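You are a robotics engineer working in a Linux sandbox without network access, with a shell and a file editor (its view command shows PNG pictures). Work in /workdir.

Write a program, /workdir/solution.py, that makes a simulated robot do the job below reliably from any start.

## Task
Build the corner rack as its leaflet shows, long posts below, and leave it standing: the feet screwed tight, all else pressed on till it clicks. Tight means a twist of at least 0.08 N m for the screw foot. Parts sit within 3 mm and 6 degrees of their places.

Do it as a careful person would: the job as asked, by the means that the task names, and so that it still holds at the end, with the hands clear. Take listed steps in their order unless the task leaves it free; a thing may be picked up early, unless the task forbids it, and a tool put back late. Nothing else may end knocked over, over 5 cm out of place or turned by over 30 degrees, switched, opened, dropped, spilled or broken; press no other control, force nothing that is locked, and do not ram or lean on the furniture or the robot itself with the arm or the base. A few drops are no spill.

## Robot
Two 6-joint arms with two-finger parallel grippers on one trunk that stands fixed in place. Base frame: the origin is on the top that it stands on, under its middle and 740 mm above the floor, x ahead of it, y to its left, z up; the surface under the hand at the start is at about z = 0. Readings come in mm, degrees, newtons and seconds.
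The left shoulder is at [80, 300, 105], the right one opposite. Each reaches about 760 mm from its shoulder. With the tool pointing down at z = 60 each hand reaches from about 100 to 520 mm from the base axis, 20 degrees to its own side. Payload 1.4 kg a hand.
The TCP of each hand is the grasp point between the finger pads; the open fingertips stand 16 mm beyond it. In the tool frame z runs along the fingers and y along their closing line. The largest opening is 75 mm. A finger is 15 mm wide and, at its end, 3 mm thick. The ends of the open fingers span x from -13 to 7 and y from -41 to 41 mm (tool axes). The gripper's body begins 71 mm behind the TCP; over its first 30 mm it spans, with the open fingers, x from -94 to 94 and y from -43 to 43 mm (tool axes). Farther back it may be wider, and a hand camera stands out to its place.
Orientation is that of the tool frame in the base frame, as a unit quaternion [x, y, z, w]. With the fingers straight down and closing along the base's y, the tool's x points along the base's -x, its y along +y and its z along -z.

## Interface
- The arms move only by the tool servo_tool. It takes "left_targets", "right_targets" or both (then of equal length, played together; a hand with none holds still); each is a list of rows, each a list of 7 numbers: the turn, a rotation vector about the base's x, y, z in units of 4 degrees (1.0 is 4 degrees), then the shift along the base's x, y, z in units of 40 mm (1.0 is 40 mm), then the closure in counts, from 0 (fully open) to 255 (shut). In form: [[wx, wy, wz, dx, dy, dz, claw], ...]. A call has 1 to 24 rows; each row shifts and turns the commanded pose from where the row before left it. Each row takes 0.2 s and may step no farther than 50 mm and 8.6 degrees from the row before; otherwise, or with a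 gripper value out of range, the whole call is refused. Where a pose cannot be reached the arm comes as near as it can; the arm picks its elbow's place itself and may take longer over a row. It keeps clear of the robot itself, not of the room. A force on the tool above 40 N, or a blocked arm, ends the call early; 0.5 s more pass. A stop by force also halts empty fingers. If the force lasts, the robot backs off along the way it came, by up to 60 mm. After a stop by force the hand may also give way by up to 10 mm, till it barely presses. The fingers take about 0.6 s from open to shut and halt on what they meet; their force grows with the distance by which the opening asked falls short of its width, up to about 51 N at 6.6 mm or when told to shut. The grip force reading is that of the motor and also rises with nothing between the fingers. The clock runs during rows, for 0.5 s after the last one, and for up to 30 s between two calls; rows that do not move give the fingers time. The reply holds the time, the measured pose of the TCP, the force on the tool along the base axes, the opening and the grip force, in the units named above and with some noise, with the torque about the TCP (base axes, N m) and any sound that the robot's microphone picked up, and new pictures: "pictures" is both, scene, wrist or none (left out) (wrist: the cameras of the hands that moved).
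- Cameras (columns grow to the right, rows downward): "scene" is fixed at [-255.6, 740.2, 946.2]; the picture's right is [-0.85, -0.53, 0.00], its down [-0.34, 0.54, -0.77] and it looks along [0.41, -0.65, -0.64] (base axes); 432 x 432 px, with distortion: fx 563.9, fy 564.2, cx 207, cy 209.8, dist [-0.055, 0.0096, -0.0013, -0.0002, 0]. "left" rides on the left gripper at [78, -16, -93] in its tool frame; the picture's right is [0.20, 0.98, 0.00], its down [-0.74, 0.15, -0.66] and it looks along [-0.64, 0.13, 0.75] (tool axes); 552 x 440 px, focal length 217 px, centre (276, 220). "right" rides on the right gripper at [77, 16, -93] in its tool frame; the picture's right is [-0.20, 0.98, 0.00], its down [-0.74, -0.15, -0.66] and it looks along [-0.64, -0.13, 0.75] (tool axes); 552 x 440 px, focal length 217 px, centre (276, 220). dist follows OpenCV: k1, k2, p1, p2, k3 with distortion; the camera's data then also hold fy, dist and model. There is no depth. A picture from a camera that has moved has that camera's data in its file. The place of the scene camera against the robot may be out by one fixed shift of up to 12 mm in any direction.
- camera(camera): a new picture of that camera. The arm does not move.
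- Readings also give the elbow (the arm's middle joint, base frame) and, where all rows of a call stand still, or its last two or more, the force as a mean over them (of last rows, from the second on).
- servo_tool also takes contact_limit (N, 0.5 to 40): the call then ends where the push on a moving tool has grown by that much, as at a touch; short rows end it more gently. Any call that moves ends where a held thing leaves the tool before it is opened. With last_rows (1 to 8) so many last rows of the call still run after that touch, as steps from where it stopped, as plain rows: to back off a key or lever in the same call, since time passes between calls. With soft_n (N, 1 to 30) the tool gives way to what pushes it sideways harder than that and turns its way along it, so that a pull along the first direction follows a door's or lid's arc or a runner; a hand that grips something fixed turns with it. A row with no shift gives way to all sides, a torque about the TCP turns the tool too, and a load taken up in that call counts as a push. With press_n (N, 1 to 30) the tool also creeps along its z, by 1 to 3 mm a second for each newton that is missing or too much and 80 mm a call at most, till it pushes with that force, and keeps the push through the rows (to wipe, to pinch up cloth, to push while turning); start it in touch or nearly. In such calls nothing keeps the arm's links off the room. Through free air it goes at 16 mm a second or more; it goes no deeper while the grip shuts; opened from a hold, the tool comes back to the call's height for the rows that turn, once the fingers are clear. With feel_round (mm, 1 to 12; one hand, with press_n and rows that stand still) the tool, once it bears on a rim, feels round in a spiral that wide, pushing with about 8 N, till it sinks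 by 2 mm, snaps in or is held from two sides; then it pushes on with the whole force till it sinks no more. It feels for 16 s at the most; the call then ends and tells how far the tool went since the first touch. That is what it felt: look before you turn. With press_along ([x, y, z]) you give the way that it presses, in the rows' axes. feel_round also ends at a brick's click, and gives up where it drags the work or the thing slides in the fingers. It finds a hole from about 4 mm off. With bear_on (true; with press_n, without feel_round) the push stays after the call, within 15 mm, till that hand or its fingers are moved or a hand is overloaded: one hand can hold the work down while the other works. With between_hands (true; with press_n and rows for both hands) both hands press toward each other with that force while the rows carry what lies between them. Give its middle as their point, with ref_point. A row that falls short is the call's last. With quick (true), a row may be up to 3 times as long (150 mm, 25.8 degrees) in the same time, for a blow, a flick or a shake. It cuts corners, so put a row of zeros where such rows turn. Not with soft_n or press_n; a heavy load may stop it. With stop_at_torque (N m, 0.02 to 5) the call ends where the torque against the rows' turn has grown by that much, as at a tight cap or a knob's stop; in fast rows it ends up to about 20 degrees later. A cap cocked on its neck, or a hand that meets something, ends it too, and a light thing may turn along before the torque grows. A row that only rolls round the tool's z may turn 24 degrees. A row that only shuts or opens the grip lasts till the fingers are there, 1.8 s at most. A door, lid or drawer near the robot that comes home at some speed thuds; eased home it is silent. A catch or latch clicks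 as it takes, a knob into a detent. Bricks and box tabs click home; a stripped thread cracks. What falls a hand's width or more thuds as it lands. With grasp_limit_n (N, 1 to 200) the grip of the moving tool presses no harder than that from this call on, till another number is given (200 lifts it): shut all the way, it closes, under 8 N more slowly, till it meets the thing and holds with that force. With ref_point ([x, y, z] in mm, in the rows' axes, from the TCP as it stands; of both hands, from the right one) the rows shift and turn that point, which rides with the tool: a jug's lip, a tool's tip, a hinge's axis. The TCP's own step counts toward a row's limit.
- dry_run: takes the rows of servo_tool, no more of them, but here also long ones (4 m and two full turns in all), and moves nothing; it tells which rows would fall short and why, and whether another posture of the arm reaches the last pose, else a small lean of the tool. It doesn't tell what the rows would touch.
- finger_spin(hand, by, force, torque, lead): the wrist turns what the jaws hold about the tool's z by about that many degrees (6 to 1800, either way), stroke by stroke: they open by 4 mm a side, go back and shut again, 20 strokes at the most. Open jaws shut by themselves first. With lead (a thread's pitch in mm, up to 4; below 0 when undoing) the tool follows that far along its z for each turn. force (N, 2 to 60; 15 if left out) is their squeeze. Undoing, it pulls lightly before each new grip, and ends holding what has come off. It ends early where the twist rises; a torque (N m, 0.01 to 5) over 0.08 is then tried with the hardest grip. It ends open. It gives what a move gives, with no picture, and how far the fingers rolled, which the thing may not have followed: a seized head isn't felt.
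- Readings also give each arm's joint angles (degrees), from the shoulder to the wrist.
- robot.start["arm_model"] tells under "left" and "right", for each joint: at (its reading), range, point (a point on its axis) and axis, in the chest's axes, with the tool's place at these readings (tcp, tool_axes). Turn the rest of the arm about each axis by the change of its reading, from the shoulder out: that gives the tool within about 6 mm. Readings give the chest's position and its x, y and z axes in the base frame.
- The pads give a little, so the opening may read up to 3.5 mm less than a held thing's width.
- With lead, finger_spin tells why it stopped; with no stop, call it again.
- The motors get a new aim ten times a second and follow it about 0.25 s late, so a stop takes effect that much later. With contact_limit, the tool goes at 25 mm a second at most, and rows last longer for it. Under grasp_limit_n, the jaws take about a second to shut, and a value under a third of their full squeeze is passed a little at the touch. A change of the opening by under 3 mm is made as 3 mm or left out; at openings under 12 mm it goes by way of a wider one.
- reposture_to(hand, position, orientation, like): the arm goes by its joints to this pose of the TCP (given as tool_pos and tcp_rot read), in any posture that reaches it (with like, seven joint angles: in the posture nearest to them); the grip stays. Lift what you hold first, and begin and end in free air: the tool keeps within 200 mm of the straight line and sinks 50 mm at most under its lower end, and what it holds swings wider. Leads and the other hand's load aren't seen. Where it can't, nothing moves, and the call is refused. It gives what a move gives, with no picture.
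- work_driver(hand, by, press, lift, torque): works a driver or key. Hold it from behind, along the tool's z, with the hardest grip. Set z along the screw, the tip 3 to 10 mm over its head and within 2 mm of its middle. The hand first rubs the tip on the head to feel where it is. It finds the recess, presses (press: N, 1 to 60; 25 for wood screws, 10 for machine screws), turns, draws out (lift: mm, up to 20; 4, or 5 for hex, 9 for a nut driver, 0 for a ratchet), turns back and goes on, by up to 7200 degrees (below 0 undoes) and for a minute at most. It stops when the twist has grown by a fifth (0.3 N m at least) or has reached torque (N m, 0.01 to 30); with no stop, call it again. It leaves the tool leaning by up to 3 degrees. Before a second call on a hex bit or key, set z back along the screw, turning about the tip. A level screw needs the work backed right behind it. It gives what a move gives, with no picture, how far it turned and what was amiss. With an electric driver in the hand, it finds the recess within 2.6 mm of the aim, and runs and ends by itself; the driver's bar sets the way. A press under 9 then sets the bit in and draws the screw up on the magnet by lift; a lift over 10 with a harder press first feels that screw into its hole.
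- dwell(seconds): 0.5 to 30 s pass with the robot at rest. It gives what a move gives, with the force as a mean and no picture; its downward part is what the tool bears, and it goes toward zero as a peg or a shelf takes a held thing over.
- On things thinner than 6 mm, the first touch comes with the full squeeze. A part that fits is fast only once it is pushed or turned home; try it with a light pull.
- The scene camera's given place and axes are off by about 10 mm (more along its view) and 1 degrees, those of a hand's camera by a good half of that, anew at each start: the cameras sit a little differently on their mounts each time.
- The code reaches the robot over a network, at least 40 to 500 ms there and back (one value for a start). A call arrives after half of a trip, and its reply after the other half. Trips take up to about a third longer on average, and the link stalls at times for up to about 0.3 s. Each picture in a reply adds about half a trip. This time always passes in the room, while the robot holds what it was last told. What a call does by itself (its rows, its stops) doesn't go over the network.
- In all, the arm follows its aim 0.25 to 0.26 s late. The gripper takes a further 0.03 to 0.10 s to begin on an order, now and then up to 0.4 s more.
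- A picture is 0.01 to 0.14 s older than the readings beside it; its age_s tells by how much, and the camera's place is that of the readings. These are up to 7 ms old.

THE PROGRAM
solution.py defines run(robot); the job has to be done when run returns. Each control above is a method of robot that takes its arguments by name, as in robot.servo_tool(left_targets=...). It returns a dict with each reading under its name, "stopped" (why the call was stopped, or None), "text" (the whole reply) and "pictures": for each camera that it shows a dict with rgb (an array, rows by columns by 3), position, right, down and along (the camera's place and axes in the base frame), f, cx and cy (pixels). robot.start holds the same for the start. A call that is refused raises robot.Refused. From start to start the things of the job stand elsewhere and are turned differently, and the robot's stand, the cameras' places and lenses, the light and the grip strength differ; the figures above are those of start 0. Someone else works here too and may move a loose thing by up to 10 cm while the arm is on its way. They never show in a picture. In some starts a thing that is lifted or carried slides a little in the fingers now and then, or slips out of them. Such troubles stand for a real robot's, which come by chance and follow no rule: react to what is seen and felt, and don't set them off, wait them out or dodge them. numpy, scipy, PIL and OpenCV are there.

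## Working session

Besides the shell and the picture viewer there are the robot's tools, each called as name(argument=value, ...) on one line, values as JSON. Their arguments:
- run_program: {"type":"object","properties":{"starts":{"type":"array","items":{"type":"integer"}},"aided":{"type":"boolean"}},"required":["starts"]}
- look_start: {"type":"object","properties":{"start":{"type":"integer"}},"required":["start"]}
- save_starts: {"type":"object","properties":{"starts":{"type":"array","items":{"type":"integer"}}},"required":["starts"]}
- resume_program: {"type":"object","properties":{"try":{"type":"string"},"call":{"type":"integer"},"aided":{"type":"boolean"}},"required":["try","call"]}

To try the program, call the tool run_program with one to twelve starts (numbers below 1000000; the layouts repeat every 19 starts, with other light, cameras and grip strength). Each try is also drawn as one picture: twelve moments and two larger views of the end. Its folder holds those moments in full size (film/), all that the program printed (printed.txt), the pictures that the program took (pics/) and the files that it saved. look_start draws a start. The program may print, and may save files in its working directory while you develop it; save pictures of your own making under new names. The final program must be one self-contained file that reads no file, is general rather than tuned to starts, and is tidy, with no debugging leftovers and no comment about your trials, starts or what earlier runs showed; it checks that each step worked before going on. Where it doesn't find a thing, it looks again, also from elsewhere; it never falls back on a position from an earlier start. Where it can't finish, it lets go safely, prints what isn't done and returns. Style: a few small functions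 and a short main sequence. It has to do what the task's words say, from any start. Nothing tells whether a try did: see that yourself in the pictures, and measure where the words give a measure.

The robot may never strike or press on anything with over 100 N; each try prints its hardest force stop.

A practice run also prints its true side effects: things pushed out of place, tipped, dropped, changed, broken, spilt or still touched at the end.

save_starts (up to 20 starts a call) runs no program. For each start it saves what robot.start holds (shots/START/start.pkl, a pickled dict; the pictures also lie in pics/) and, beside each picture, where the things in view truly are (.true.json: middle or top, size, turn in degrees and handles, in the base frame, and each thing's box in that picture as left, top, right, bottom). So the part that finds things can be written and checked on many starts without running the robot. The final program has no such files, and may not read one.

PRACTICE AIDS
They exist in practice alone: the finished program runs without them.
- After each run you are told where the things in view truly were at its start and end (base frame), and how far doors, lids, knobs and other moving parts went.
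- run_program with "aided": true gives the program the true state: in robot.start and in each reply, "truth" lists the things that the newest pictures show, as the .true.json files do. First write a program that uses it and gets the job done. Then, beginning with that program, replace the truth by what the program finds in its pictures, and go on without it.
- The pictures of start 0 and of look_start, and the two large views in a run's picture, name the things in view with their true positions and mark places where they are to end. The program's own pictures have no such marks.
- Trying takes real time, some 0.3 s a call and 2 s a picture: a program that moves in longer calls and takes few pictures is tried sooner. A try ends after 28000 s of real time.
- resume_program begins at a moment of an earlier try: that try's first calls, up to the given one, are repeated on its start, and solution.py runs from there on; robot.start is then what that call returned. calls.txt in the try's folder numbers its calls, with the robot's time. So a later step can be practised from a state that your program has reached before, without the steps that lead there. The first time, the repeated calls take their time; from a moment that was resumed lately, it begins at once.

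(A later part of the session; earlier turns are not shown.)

```bash
cd /workdir && wc -l src/*.py && cat src/l_main.py src/k_rack.py
```

```text
   140 src/a_geo.py
   214 src/b_shapes.py
   214 src/c_vision.py
   172 src/d_find.py
   117 src/e_calib.py
   169 src/f_arm.py
   313 src/g_plan.py
   316 src/h_skills.py
   108 src/h_stock.py
   165 src/i_feet.py
    43 src/j_flip.py
   240 src/k_rack.py
    84 src/l_main.py
  2295 total


# ---------------------------------------------------------------- the job

SETBACKS = Trouble, ValueError, IndexError, cv2.error  # a fit or a plan with nothing to go on counts as trouble too


def free_hand(scene, arm, for_good):
    """What a hand holds goes back to where it lay, but at first it keeps a part from the block; what it has dropped counts as lost."""
    part, touching = scene.held(arm), scene.free(arm, arm.reading[None])[0] < 5
    if part and arm.opening > 0.4 * part.grip.width:
        if touching:
            arm.glide(shift(z=RISE) @ arm.pose)
        if for_good or scene.setbacks > 2 or part.shape not in (FOOT, LONG_POST, SHORT_POST) or 30 < lean(part.origin) < 150:
            put_back(scene, arm, part)
    elif part:
        part.hand_to(None)
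        part.pose, part.lost = shift(z=10 - part.middle[2]) @ part.pose, True
        arm.open_to(part.grip.opening)
    elif arm.claw == 255:
        release(arm, arm.opening + SPARE)
    elif touching:
        with contextlib.suppress(Stopped):
            release(arm, arm.opening)


def free_hands(scene, for_good=False):
    """Frees both hands and takes them away, an empty one first."""
    for arm in sorted(scene.arms, key=lambda a: (scene.held(a) is not None, a is scene.arms[0])):
        if scene.held(arm):
            with contextlib.suppress(Trouble):
                park(scene, arm.other)
        free_hand(scene, arm, for_good)
    park_both(scene)


def level_rack(scene):
    """Takes out the lean and the height that measurements have given to the grey tray and all that is on it."""
    grey = scene.the("grey tray")
    top = max((p for p in scene.parts if "tray" in p.name and p.root is grey), key=lambda p: p.middle[2])
    if min(lean(grey.pose), 180 - lean(grey.pose)) < 5:
        rise = (inv(grey.pose) @ top.pose)[2, 3] + FOOT_HEIGHT * (lean(grey.pose) < 90)
        top.shift_to(shift(z=rise) @ laid_flat(top.pose, TRAY))


def persist(scene, step, *arguments):
    """Does a step; after any trouble it frees the hands, looks again and takes the step up anew."""
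    trouble, scene.link.clicked = None, False
    for arm in scene.arms:
        arm.dead_ends.clear()
    for scene.setbacks in range(7):
        try:
            if trouble:
                free_hands(scene)
                suspects = [p for p in scene.parts if p.lost] + [getattr(trouble, "part", scene.the("grey tray"))]
                take_stock(scene, suspects[0].middle)
            level_rack(scene)
            step(scene, *arguments)
            return free_hands(scene)
        except SETBACKS as caught:
            trouble = caught
            print(f"{trouble}; trying again")
            _tb.print_exc(file=_lf[0], limit=-4) if isinstance(trouble, Stopped) or not isinstance(trouble, Trouble) else 0  # DEV
    raise trouble


def leaflet():
    """The steps of the job in their order, each with its name."""
    return [("foot", screw_foot)] * 3 + [("turning the grey tray over", stand_up)] + [(step[0], press_on, *step) for step in STEPS]


def run(robot):
    scene, to_do = None, leaflet()
    try:
        scene = first_stock(Link(robot))
        while to_do:
            persist(scene, *to_do[0][1:])
            to_do.pop(0)
        print("The rack stands: the feet are tight and all else has clicked home.")
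    except SETBACKS as trouble:
        print(f"Stopping, as {trouble}. Not done: {', '.join(step[0] for step in to_do)}.")
        if scene:
            with contextlib.suppress(*SETBACKS):
                free_hands(scene, for_good=True)


# ---------------------------------------------------------------- building upward

def in_sockets(name, tray, depth=SOCKET):
    return [(name, tray, shift(*socket, TRAY_HEIGHT - depth)) for socket in SOCKETS]


def on_posts(name, tray, post):
    return [(name, tray, shift(z=TRAY_HEIGHT + 2 * post.half[2] - 2 * SOCKET))]


# The leaflet's steps after the feet: the part, the tray that it goes on and its seat there.
STEPS = [*in_sockets("long post", "grey tray"), *on_posts("pink tray", "grey tray", LONG_POST),
         *in_sockets("short post", "pink tray"), *on_posts("white tray", "pink tray", SHORT_POST),
         *in_sockets("finial", "white tray", PEG), ("guard rail", "white tray", shift(RAIL_SOCKETS[0, 0], 0, TRAY_HEIGHT - PEG))]


def foresee(scene, site, step, part=None):
    """The errands for a step, were the rack built up to it at a site."""
    with scene.imagined():
        scene.the("grey tray").pose = site
        for name, tray, seat in STEPS[:step]:
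            next(p for p in scene.loose(name) if p is not part).fit(scene.the(tray), seat)
        name, tray, seat = STEPS[step]
        return errands_for(scene, [part or scene.loose(name)[0]], scene.the(tray).pose @ seat)


def lying(part, share=1.0):
    """A part set on the table the nearest useful way, with its middle over the origin; or tipped only a share of that way."""
    poses = turn(1, {TRAY: 0, TOP_TRAY: 0, FOOT: 0, RAIL: 72}.get(part.shape, 90)) @ turn(2, np.arange(0, 360, 2) * (len(equals(part.shape)) > 1))
    T = poses[np.argmax(poses[:, 2, :3] @ part.pose[2, :3])]
    rest = Rotation.align_vectors([T[2, :3]], [part.pose[2, :3]])[0].as_rotvec() * (1 - share)
    T = T @ pose(Rotation.from_rotvec(rest).as_matrix(), (0, 0, 0)) @ shift(*-part.shape.middle)
    return shift(z=-place(T, np.vstack(part.shape.pieces))[:, 2].min()) @ T


def detour_cost(errand):
    """The cost of an errand if its part is first laid down somewhere handy."""
    tools = lying(errand.part) @ errand.ways[:, None] @ errand.grips.tool
    from_above = (lean(tools) > 158) & (clearances(fingers_at(tools, errand.grips.opening), [TABLE])[0] > 0.6)
    return errand.grips.style[from_above.any(0)].min(initial=np.inf) + (30 if lean(errand.part.pose) < 30 else 8)


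def hard_steps(scene, site):
    """What the hardest steps would cost at a site, one after another; the rail's with the rack some way off it."""
    for twist, x in itertools.product((1, -1), (1, -1)):
        errands = foresee(scene, nudge(site, [0, 0, 7 * twist, 8 * x, 8 * x * twist, 0], TRAY.middle), 11)
        detour = min(map(detour_cost, errands))
        yield min(errands[0].cost, detour, 90) / 4 + 2 * np.isinf(detour)
    for step in (7, 3):
        yield foresee(scene, site, step)[0].cost
    for step in (10, 9, 8):
        yield min(map(detour_cost, foresee(scene, site, step))) / 4 - 2


def choose_site(scene):
    """Where the rack is best built: clear of the other things, and so that the hands can bring all of them."""
    tray = scene.the("grey tray")
    x, y, yaw = grid(np.arange(260, 421, 20), np.arange(-140, 21, 20), np.arange(0, 360, 15))
    sites = shift(x, y, FOOT_HEIGHT) @ turn(2, yaw) @ shift(-SOCKETS[:, 0].mean())
    outlines, crowding = place(sites, TRAY.skin[::9])[..., :2], np.hypot(x - 330, y + 50) / 100
    for part in scene.parts:
        if not part.rides_on(tray):
            apart = cKDTree(place(part.pose, part.shape.skin)[:, :2]).query(outlines)[0].min(1)
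            crowding += np.where(apart < 22, 4 if part.shape in (FINIAL, RAIL) else np.inf, 0) + 60 / np.maximum(apart, 22)
    best, least = None, np.inf
    for _ in range(100):
        k = crowding.argmin()
        log = []  # DEV
        for cost in itertools.accumulate(hard_steps(scene, sites[k]), initial=crowding[k]):
            log.append(cost)  # DEV
            if cost >= least:
                break
        else:
            best, least = sites[k], cost
            chosen = x[k], y[k], yaw[k], round(cost, 1), np.diff(log, prepend=0)  # DEV
        crowding[np.hypot(x - x[k], y - y[k]) + 3 * np.abs(yaw - yaw[k]) < 45] = np.inf
    if best is None:
        raise Trouble("there is no room to build the rack")
    print("   site", *chosen)  # DEV
    return best


def free_up(scene, part):
    """Ways to lift a part; one that is hemmed in is first pushed out. After a setback the fingers want more room."""
    if "tray" in part.name or lean(part.pose @ equals(part.shape)).min() < 30:
        grips = grips_for(part.shape)
        return Grips(np.vstack(equals(part.shape)[:, None] @ grips.tool), *np.tile(grips[1:], len(equals(part.shape))))
    for pushes in range(16):
        grips = rough_grips(part)
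        cost = min(best_ways(arm, grips, part.pose, scene.obstacles(arm, part), 1).style.min(initial=np.inf) for arm in scene.arms)
        if cost < (6 if pushes < scene.setbacks % 2 else np.inf):
            return grips
        with contextlib.suppress(Unreachable):
            push_out(scene, part)
            park_both(scene)
            take_stock(scene, part.middle)
    raise Trouble(f"the fingers cannot get round the {part.name}")


def lay_ready(scene, errands, keep_free=()):
    """Lays a part down so that one of its errands becomes easy; where the hand cannot tip it all the way, it topples the rest."""
    part, spots = errands[0].part, table_spots(2500)

    def awkwardness(T):
        T = T @ inv(lying(part, share)) @ lying(part)
        in_the_way = keep_free and clearances([(part.shape, T[None])], keep_free).min() < 15
        return np.inf if in_the_way else min(*(errand.sure_cost(T) for errand in errands), stopover)

    grips = free_up(scene, part)
    reach = np.abs(norm(spots[:, :3, 3] - min(errands, key=detour_cost).arm.base) - 290)
    spots = spots[np.argsort(reach + norm(spots[:, :3, 3] - part.middle) / 3)]
    for stopover, share in itertools.product((np.inf, 40), (1, 0.75, 0.55, 0.2)):  # at worst it is moved twice
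        with contextlib.suppress(Unreachable):
            return relocate(scene, part, spots @ lying(part, share), awkwardness, grips)
    raise Trouble(f"there is no better place for the {part.name}")


def clear_site(scene, site):
    """Lays out the rail and the finials that are near the site, so that they can be fetched once the rack stands."""
    footprint = [(TRAY, shift(z=-FOOT_HEIGHT) @ site)]
    for step, part in zip((11, 8, 9, 10), scene.named("guard rail") + scene.named("finial")):
        apart = TRAY.distance(place(inv(footprint[0][1]) @ part.pose, part.shape.skin), 200).min()
        errands = foresee(scene, site, step, part) if apart < 110 else None
        if errands and (apart < 15 or min(errand.sure_cost(part.pose) for errand in errands) > 12):
            lay_ready(scene, errands, footprint)


def stand_up(scene):
    """Stands the grey tray on its feet where the rack is best built."""
    tray, site = scene.the("grey tray"), choose_site(scene)
    clear_site(scene, site)
    if lean(tray.pose) > 90:
        turn_over(scene, tray, site)
    elif norm(gap(tray.pose, site, TRAY.middle)) > 20:
        relocate(scene, tray, site[None], lambda T: 0, grips_for(TRAY))
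    if lean(tray.pose) > 6:
        raise Trouble("the grey tray does not stand on its feet")


def take_for(scene, name, goal):
    """Picks up a part in a way that suits its goal, laying it down differently first if need be."""
    for arm in filter(scene.held, scene.arms):
        return arm, scene.held(arm)
    for _ in range(3):
        errands = errands_for(scene, scene.loose(name), goal)
        if errands[0].cost < min(12 + min(map(detour_cost, errands)), 99):
            print("==", name, errands[0].arm.name, errands[0].part.middle, round(errands[0].cost, 1), "tilt", round(180 - lean(errands[0].grip.tool)))  # DEV
            fetch(scene, errands[0].arm, errands[0].part, errands[0].grip)
            return errands[0].arm, errands[0].part
        lay_ready(scene, [errand for errand in errands if errand.part is errands[0].part])
    raise Trouble(f"the {name} cannot be taken in a way that suits its place")


def line_up(scene, arm, part, tray, goal):
    """Measures a held part against the tray under it, with both hands' cameras."""
    arm.settle(shift(z=RISE) @ goal @ inv(part.offset), 3)
    shots, under = [arm.look()], np.vstack([place(p.pose, p.shape.skin) for p in scene.parts if p.root is tray.root])
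    under = under[np.argsort(part.shape.distance(place(inv(goal), under), 99))[:600]]
    points = np.vstack([RANDOM.choice(place(part.pose, part.shape.skin), 30), RANDOM.choice(under, 30)])
    for reading in choose_views(scene, arm.other, points, 3, [shots[0].camera[:3, 3]]):
        travel(scene, arm.other, reading)
        shots.append(arm.other.look())
        if min(refit(scene, thing, shots[-1:], ANY_WAY).quality for thing in (part, tray)) > 0.58:
            break
    measure_together(scene, arm, part, tray, shots)
    park(scene, arm.other)


def lower_in(arm, part, goal):
    """Lowers a held part into its sockets, with a nudge if it sticks. Returns whether it is in."""
    tool, point = goal @ inv(part.offset), spot(part.offset, push_point(part))
    if touch_down(arm, tool, point) > 6 and "tray" not in part.name:
        arm.follow([arm.leaning(arm.pose, -NUDGE * UP, point)], 3)
        print("      nudge", gap(arm.pose, tool, point), arm.read("ft_force"))  # DEV
    return gap(arm.pose, tool, point)[5] < 7.5


def put_in(scene, name, tray, seat):
    """Brings a part, sets it into its sockets and lets it go; any but a tray only when it has clicked."""
    arm, part = take_for(scene, name, tray.pose @ seat)
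    seat, is_in = inv(tray.pose) @ carry(scene, arm, part, tray.pose @ seat), False
    for scatter in (0, 0, 1, 1.5, 2, 2):
        line_up(scene, arm, part, tray, tray.pose @ seat)
        with contextlib.suppress(Stopped):
            is_in = lower_in(arm, part, shift(*RANDOM.normal(0, scatter, 2)) @ tray.pose @ seat) and ("tray" in name or push_till_click(arm))
        if is_in or scene.link.clicked:
            part.fit(tray, seat)
            release(arm, part.grip.opening)
            return part
    raise Trouble(f"the {name} does not go into its socket")


def push_point(part):
    """The point of a part that lies in the middle of its pegs or sockets."""
    lower_end = np.array([0, 0, 2 * part.shape.middle[2] * ("post" in part.name and lean(part.pose) > 90)])
    return np.r_[SOCKETS.mean(0), FLOOR_TOP] if "tray" in part.name else lower_end


def push_till_click(arm):
    """Pushes down from where the tool is and lets up again, ever harder, till a click is heard. Returns whether it was."""
    swell = np.interp(np.arange(19), [-1, 7, 10, 18], [0, 1, 1, 0])
    for force in PUSHES:
        if not arm.link.clicked:
            aims = arm.model.reading_for(arm.pose) + arm.strain(arm.pose, -force * UP, TIP) * swell[:, None]
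            tool = arm.pose  # DEV
            with contextlib.suppress(Stopped):
                arm.follow(aims)
            print("      push", force, arm.link.clicked, gap(arm.pose, tool, TIP), arm.read("ft_force"), np.abs(aims - arm.reading).max().round(1))  # DEV
    return arm.link.clicked


def press_tray(scene, tray):
    """Presses a tray onto its posts with the fingertips."""
    options = []
    for arm in scene.arms:
        tools = shift(z=2) @ touches(arm, place(tray.pose, [push_point(tray)]), np.arange(0, 57, 8))
        costs = station_costs(arm, tools, SHUT, scene.obstacles(arm))
        costs += 7 * push_costs(arm, tools, costs) + RANDOM.uniform(0, scene.setbacks, len(tools))
        options.append((costs.min(), arm, tools[costs.argmin()]))
    cost, arm, tool = min(options, key=lambda option: option[0])
    if not np.isfinite(cost):
        raise Trouble(f"no hand can press on the {tray.name}")
    print("   press", tray.name, arm.name, round(cost, 1), "tilt", round(180 - lean(tool)))  # DEV
    touch_down(arm, hover_over(scene, arm, tray, tool), TIP)
    push_till_click(arm)
    release(arm, SHUT)


def press_on(scene, name, tray_name, seat):
    """Does one step of the leaflet: sets a part in its place and pushes till it clicks."""
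    tray = scene.the(tray_name)
    part = scene.seated(tray, seat) or put_in(scene, name, tray, seat)
    if not scene.link.clicked:
        park_both(scene)
        press_tray(scene, part)
    if not scene.link.clicked:
        raise Missing(part, "did not click")
    part.fit(tray, part.seat, fast=True)
```

```bash
cd /workdir && cat src/h_skills.py
```

```text
# ---------------------------------------------------------------- looking, picking and putting

RESTING, LAID_DOWN, IN_HAND = [2, 2, 4, 4, 4, 0.5], [2, 2, 12, 5, 5, 0.5], [1, 6, 1, 3, 0.5, 3]
SOCKET, PEG = 14.0, 12.0  # the depth of a socket, and the length of the peg of a foot or a finial


class Missing(Trouble):
    """A part is not where it was last seen."""

    def __init__(self, part, what="is not where it was"):
        super().__init__(f"the {part.name} {what}")
        self.part = part


class Unreachable(Trouble):
    """The hands find no way to move a part."""


def travel(scene, arm, goal):
    """Takes an arm along a free way to the given readings."""
    way = route(arm, arm.aim, goal, functools.partial(scene.free, arm), MARGIN * np.array([1, 0.6, 0.3]))
    if way is None:
        arm.dead_ends.append(goal)
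        raise Trouble(f"the {arm.name} arm finds no free way")
    arm.follow(way)
    arm.aim = arm.aim - arm.lead / 4  # a stop leaves the robot's command some way off the aim; this wears that off


def park(scene, arm):
    goal = polar(arm, *PARKED)
    if norm(goal - arm.aim) > 3:
        travel(scene, arm, goal)


def park_both(scene):
    first, second = sorted(scene.arms, key=lambda a: -a.pose[2, 3])
    with contextlib.suppress(Trouble):
        park(scene, first)
    park(scene, second)
    park(scene, first)


def refit(scene, part, shots, doubt, axes=np.eye(4)):
    """The fit of a part, and of all that is fast with it, near its known pose; while that is poor, it is tried again from other poses."""
    group = [p for p in scene.parts if p is part or p.root is part.root and p.shape is not FOOT]
    attached = [(p.shape, inv(part.pose) @ p.pose) for p in group if p is not part]
    blockers = scene.besides(*group) + [pair for arm in {s.arm.other for s in shots} for pair in arm.body(arm.reading, arm.opening)]
    blockers += [(SHADE, arm.pose) for arm in scene.arms if part.carrier is arm]

    def guesses():
        by_holes = trays_in(shots[0], part.middle[2]).get(part.name.split()[0]) if "tray" in part.name else None
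        yield from [by_holes.pose] if by_holes and lean(inv(part.pose) @ by_holes.pose) < 30 else []
        for swivel in (9, -9, 18, -18, 28, -28, 40, -40) if part.carrier in scene.arms else ():
            yield part.carrier.pose @ nudge(np.eye(4), np.array([0, swivel, 0, 0, 0, 0]), (0, 0, 10)) @ part.offset
        for step in RANDOM.normal(size=(12, 6)) * doubt @ np.kron(np.eye(2), axes[:3, :3]).T * np.linspace(0, 1.5, 12)[:, None]:
            yield nudge(part.pose, step, part.shape.middle)

    best = Fit(part.shape, part.pose, shots, doubt, blockers, (6, 4, 3, 2, 1.5, 1.5), axes, attached)
    for guess in guesses() if best.quality < 0.6 else []:
        fit = Fit(part.shape, guess, shots, doubt, blockers, (10, 7, 4, 3, 2, 1.5), axes, attached)
        best = fit if fit.hits > 1.15 * best.hits else best
        if best.quality > 0.6:
            break
    best.err = truth_err(part, best.pose)  # DEV
    return best


def measure(scene, part, shots, doubt=RESTING, axes=np.eye(4)):
    """Corrects a part's pose from new pictures."""
    fit = refit(scene, part, shots, doubt, axes=axes)
    print(f"   measure {part.name} q{fit.quality:.2f} h{fit.hits}", gap(fit.pose, part.pose, part.shape.middle), "err", fit.err)  # DEV
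    if fit.quality < 0.4:
        raise Missing(part)
    part.shift_to(fit.pose if part.carrier else rested(part.shape, fit.pose))


def measure_together(scene, arm, part, tray, shots):
    """Corrects the poses of a held part and of the tray that it goes to. The other hand's camera may be a little out."""
    things, doubts = (part, tray), np.r_[IN_HAND, 1, 1, 4, 4, 4, 2, 1, 1, 1, 2.5, 2.5, 2.5]
    fits = [(k, shot, refit(scene, thing, [shot], ANY_WAY)) for k, thing in enumerate(things) for shot in shots]
    print("   together", part.name, [(k, s.arm.name[0], round(f.quality, 2), f.hits, f.err) for k, s, f in fits])  # DEV
    fits = [(k, shot, fit) for k, shot, fit in fits if fit.quality > 0.4 and fit.hits > 9]
    fits = [entry for entry in fits if entry[1].arm is arm or sum(entry[1] is shot for _, shot, _ in fits) == 2]
    for k, thing in enumerate(things):
        if not any(k == seen for seen, _, _ in fits):
            raise Missing(thing)
    axes, guesses = np.kron(np.eye(2), arm.pose[:3, :3]), [thing.pose for thing in things]
    pinch = spot(inv(part.pose), arm.pose[:3, 3])

    def unpack(x):
        held, base, slip = (x * doubts).reshape(3, 6)
        return [nudge(guesses[0], axes @ held, pinch), nudge(guesses[1], base, TRAY.middle)], nudge(np.eye(4), slip, arm.pose[:3, 3])

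    def misses(x):
        poses, slip = unpack(x)
        return np.concatenate([x] + [fit.weights @ gap(fit.pose, poses[k] if shot.arm is arm else slip @ poses[k], things[k].shape.middle)
                                     for k, shot, fit in fits])

    solution = least_squares(misses, np.zeros(18), loss="soft_l1", f_scale=2.5)
    dump("together", part=scene.parts.index(part), tray=scene.parts.index(tray), arm=arm.name, shots=[s.k for s in shots], scene=scene, out=unpack(solution.x)[0])  # DEV
    print("      ", solution.x * doubts, round(solution.cost, 1))  # DEV
    for thing, T in zip(things, unpack(solution.x)[0]):
        thing.shift_to(T)


def grasp(scene, arm, part, grip):
    """Shuts the fingers on a part in a given way."""
    arm.open_to(grip.opening)
    travel(scene, arm, arm.model.reading_for(part.pose @ grip.tool @ shift(z=-BACK)))
    measure(scene, part, [arm.look()], ANY_WAY if part.carrier is arm.other else RESTING)
    tool = part.pose @ grip.tool
    arm.settle(tool @ shift(z=-BACK / 2), 1.5)
    if arm.settle(tool, 0.9, (0, 0, 12)) > 4:
        raise Missing(part, "is not met where it was seen")
    arm.grip()
    print(f"   gripped {part.name} at {arm.opening} of {grip.width:.1f}", gap(tool, arm.pose))  # DEV
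    if not 0.4 * grip.width < arm.opening < grip.width + 3:
        raise Missing(part)
    part.grip = grip


def check_hold(scene, arm, part):
    """Makes sure that a part is still between the fingers, and sees how one that sticks far out sits there."""
    if arm.opening < 0.4 * part.grip.width:
        raise Missing(part, "has slipped out")
    if part.shape.reach > 60:
        with contextlib.suppress(Missing):
            measure(scene, part, [arm.look()], IN_HAND, arm.pose)


def fetch(scene, arm, part, grip):
    """Picks a part up."""
    if scene.held(arm):
        put_back(scene, arm, scene.held(arm))
    grasp(scene, arm, part, grip)
    part.origin, part.carrier, part.offset, part.seat = part.pose, arm, inv(grip.tool), None
    arm.settle(shift(z=RISE) @ arm.pose, 4)
    check_hold(scene, arm, part)


def release(arm, opening):
    """Opens the fingers and backs the hand off along them."""
    tool = arm.pose
    arm.follow([arm.reading], 6)
    arm.open_to(opening)
    arm.glide(tool @ shift(z=-BACK))


def carry(scene, arm, part, goal):
    """Takes a held part to some way above a goal. Returns the goal, turned as the arm reaches it best."""
    goals = goal @ equals(part.shape)
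    costs = station_costs(arm, shift(z=4) @ goals @ inv(part.offset), part.grip.width, scene.obstacles(arm), SLACK)
    costs += np.minimum(push_costs(arm, goals @ inv(part.offset), costs), 20) * (part.shape.tint is BRASS)
    if not np.isfinite(costs.min()):
        raise Trouble(f"the {part.name} cannot be put in its place as it is held")
    hovers = arm.model.reading_for(shift(z=RISE + np.linspace(0, part.shape.reach / 4, 6)) @ goals[costs.argmin()] @ inv(part.offset))
    travel(scene, arm, hovers[np.flatnonzero(arm.model.room(hovers) > 2.5).max(initial=0)])
    check_hold(scene, arm, part)
    return goals[costs.argmin()]


def touch_down(arm, tool, point):
    """Lowers a point of the tool on the line to a pose till it meets something. Returns how far above that it is."""
    for height, within in ((SOCKET + 9, 1.5), (SOCKET + 4, 0.8)):
        arm.settle(shift(z=height) @ tool, within, point)
    lead = arm.lead
    for height in np.arange(SOCKET, -8, -3):
        arm.follow([arm.model.reading_for(shift(z=height) @ tool) + lead], 2)
        above = gap(arm.pose, tool, point)[5]
        if above > height + 6:
            break
    print("      down", height, gap(arm.pose, tool, point), arm.read("ft_force"))  # DEV
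    return above


def set_down(scene, arm, part, goal):
    """Sets a held part down gently and sees how it lies."""
    goal = carry(scene, arm, part, goal)
    touch_down(arm, goal @ inv(part.offset), spot(part.offset, part.shape.middle))
    part.carrier, part.offset = None, goal
    release(arm, part.grip.opening)
    measure(scene, part, [arm.look()], LAID_DOWN)


def table_spots(count):
    """Random places and headings on the table."""
    x, y, yaw = RANDOM.uniform([130, -520, 0], [540, 260, 360], (count, 3)).T
    return shift(x, y) @ turn(2, yaw)


def put_back(scene, arm, part):
    """Sets a held part down where it lay, or else in the same way on any free spot."""
    home = part.origin @ part.grip.tool @ part.offset
    corners = place(home, part.shape.skin)
    spots = table_spots(900) @ shift(*-corners.mean(0)[:2], -corners[:, 2].min()) @ home
    goals = np.vstack([[home], spots[scene.room_for(part, spots) > 20]])
    costs = station_costs(arm, goals @ inv(part.offset), part.grip.opening, scene.obstacles(arm), SLACK)
    set_down(scene, arm, part, home if np.isfinite(costs[0]) else goals[costs.argmin()])


def relocate(scene, part, spots, awkwardness, grips):
    """Moves a part to the best of some poses on the table; `awkwardness` tells what the next step would cost there."""
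    grips = grips.only(lean(spots[0] @ grips.tool) > 130)
    spots, options = spots[scene.room_for(part, spots) > 20][:400], []
    for arm in scene.arms:
        obstacles = scene.obstacles(arm, part)
        ways = best_ways(arm, grips, part.pose, obstacles, 200)
        ways = ways.only(np.unique(np.geomspace(1, max(len(ways.style), 1), 20).astype(int))[:len(ways.style)] - 1)
        for T in spots if len(ways.style) else []:
            costs = grip_costs(arm, ways, T[None], obstacles)[0] + ways.style
            cost = costs.min() + (awkwardness(T) if np.isfinite(costs.min()) else 0)
            if np.isfinite(cost) and has_way_in(arm, T, ways.only(costs.argmin()), obstacles):
                options.append((cost, arm, ways.only(costs.argmin()), T))
                if len(options) % 5 == 0:
                    break
    if not options:
        raise Unreachable(f"there is no better place for the {part.name}")
    _, arm, grip, T = min(options, key=lambda option: option[0])
    print("   relocate", part.name, arm.name, part.middle, spot(T, part.shape.middle), np.array([o[0] for o in options]))  # DEV
    fetch(scene, arm, part, grip)
    set_down(scene, arm, part, T)
    park(scene, arm)


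def off_wall(scene, part):
    """How far the middle of a part is from the wall on the right."""
    return scene.fixtures[0][0].distance(part.middle[None])[0]


def ground_map(scene, arm, part, cell=4, reach=80):
    """Around a part: how pinched the fingers are at each spot, a toll for passing it, and the tolls from there to open ground."""
    spots = part.middle + np.stack(grid(*[np.arange(-reach, reach + 1) * cell] * 2, [0]), 1).reshape(2 * reach + 1, -1, 3)
    away, pinch = norm(spots - arm.base), 0
    cramp = np.maximum(np.abs(away - 340) - 190, 0) ** 2 + np.maximum(100 - spots[..., 0], 0) ** 2
    for shape, T in scene.things(part) + scene.fixtures:
        room, tall = shape.distance(place(inv(T), spots), 100), shape.half[2] > 100
        cramp += np.maximum((50 if tall else 35) - room, 0) ** 2 + 5000 * np.maximum(7 - room, 0)
        pinch += np.maximum((19 if tall else 16) - room, 0)
    toll, left = 1 + cramp * away / 30000, np.where(cramp > 0, 1e6, 0)
    for _ in range(120):
        left = np.minimum(left, minimum_filter(left, 3) + toll)
    return [lambda moves, m=m: map_coordinates(m, np.moveaxis(moves[..., :2] / cell + reach, -1, 0), order=1) for m in (pinch, toll, left)]


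def ways_out(scene, arm, part):
    """Moves of a lying part toward open ground within an arm's reach, best first, each with whether to roll it by its top."""
    pinch, toll, left = ground_map(scene, arm, part)
    toward, length = grid(np.arange(0, 360, 8), [20, 35, 70][:2 if off_wall(scene, part) < 40 else 3])
    ahead, across, along = arc(1, 0, toward), unit(np.cross(part.pose[:3, 2], UP)), np.linspace(0, length, 16).T[..., None]
    rolling = np.tanh(4 * ahead @ across)[:, None]  # it sets off across its axis
    paths = ahead[:, None] * along + (rolling * across - np.abs(rolling) * ahead)[:, None] * np.minimum(along, 15)
    gain = left(paths[:, 0]) - left(paths[:, -1])
    gain -= (toll(paths).mean(1) * length / 8 + 2) * RANDOM.uniform(1, 1.2 + scene.setbacks / 3, len(length))
    back, here, forth = pinch(np.outer([-10, 0, 10], across))
    roll, pinched = across if forth < back else -across, here - min(back, forth) > 3 + RANDOM.uniform(0, 2 * scene.setbacks)
    order = [k for k in np.argsort(-gain) if gain[k] > -30 - left(paths[k, :1])]
    early = [k for k in order if not pinched or gain[k] > 0 and ahead[k] @ roll > 0.6]
    first, last = [[(ahead[k] * length[k], False) for k in order if (k in early) == is_early] for is_early in (True, False)]
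    return first + [(roll, True)] * (part.shape is not RAIL) + last


def plan_push(scene, arm, part, tools, move, on_top, count=700):
    """The way of the fingertips, turned like one of some tools, to move a part; None if there is none."""
    skin, ahead, tools = place(part.pose, part.shape.skin), unit(move), RANDOM.choice(tools, count)
    if on_top:
        top, radius = skin[skin[:, 2] > skin[:, 2].max() - 0.5].mean(0), part.shape.half[0]
        behind = RANDOM.uniform(-0.4, 0.5, count) * radius
        starts = tips_at(tools, top - np.outer(behind, ahead) + tools[:, :3, 2] * [6, 6, 0] + RANDOM.uniform(-2, 2, (count, 3)) * [1, 1, 0], BLADE)
        costs, strokes = -behind, 2 * (behind + 0.6 * radius)
    else:
        centre = skin.mean(0) - [0, 4 * (off_wall(scene, part) < 35), 0]  # pushed on the wall's side, it turns away from the wall
        spots = RANDOM.uniform([-14, -12, 3], [-6, 12, max(centre[2] - 3, 3)], (count, 3)) + [((skin - centre) @ ahead).min(), 0, 0]
        starts = tips_at(tools, centre * [1, 1, 0] + skin[:, 2].min() * UP + place(turn(2, heading(ahead)), spots), BLADE)
        offsets = spot(starts, TIP) - centre
        aside = np.abs(np.cross(ahead, offsets - tools[:, :3, 2] * (offsets[:, 2] / tools[:, 2, 2])[:, None])[:, 2])
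        costs, strokes = np.where(aside < 12, aside, np.inf), np.full(count, norm(move) + 7)
    costs += 4 * np.abs(np.sin(np.radians(2 * (heading(tools[:, :3, 1]) - heading(ahead)))))
    costs += station_costs(arm, starts, BLADE, scene.obstacles(arm, *[part] * on_top))
    for share in (1, 0.65, 0.3):
        possible = np.isfinite(costs)
        ends = shift(*np.outer(ahead, share * strokes[possible])) @ starts[possible]
        costs[possible] += station_costs(arm, ends, BLADE, scene.obstacles(arm, part)) / 3
    best = costs.argmin()
    return shift(*np.outer(ahead, np.arange(0, strokes[best] + 2, 4))) @ starts[best] if np.isfinite(costs[best]) else None


def push_out(scene, part):
    """Pushes or rolls a part that the fingers cannot get round some way toward open ground."""
    arm, before = min(scene.arms, key=lambda a: norm(part.middle - a.base)), part.middle
    tools = tips_at(leaning_tools(15000), part.middle + [0, max(12 - off_wall(scene, part), 0), 4], BLADE)
    tools = np.vstack([tools[np.isfinite(station_costs(arm, tools, BLADE, scene.obstacles(arm, part)))], tools[:20]])
    for move, on_top in ways_out(scene, arm, part):
        way = plan_push(scene, arm, part, tools, move, on_top)
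        if way is not None:
            break
    else:
        raise Unreachable(f"the fingers cannot get at the {part.name}")
    print("   push out", part.name, part.middle, round(heading(part.pose[:3, 2])), on_top, move, spot(way[0], TIP) - part.middle, way[0][:3, 2], len(way))  # DEV
    arm.open_to(BLADE)
    travel(scene, arm, arm.model.reading_for(way[0] @ shift(z=-BACK)))
    measure(scene, part, [arm.look()])
    way = shift(*(part.middle - before) * [1, 1, 0]) @ way
    for tool in [way[0] @ shift(z=-14), way[0] @ shift(z=-7), shift(z=4 * on_top) @ way[0]]:
        arm.settle(tool, 1.5, TIP, tries=3)
    if on_top:
        spring = gap(arm.model.true_pose(arm.leaning(way[0], -UP, TIP)), way[0], TIP)[3:]  # a slip off the top flicks it by this, per newton
        arm.follow(arm.leaning(way, -min(5, 16 / norm(spring)) * UP, TIP) + arm.lead, 3)
        print("      rolled", gap(arm.pose, way[-1], TIP), arm.read("ft_force"))  # DEV
    for tool in [] if on_top else way[1:]:
        if norm(arm.read("ft_force")) < 7:
            arm.glide(tool, 3)
            print("      pushed", gap(arm.pose, tool, TIP), arm.read("ft_force"))  # DEV
    arm.follow(arm.model.reading_for(arm.pose @ shift(z=[0, -BACK / 2, -BACK])), 10)
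    part.pose, part.lost = shift(*move) @ part.pose, True
```

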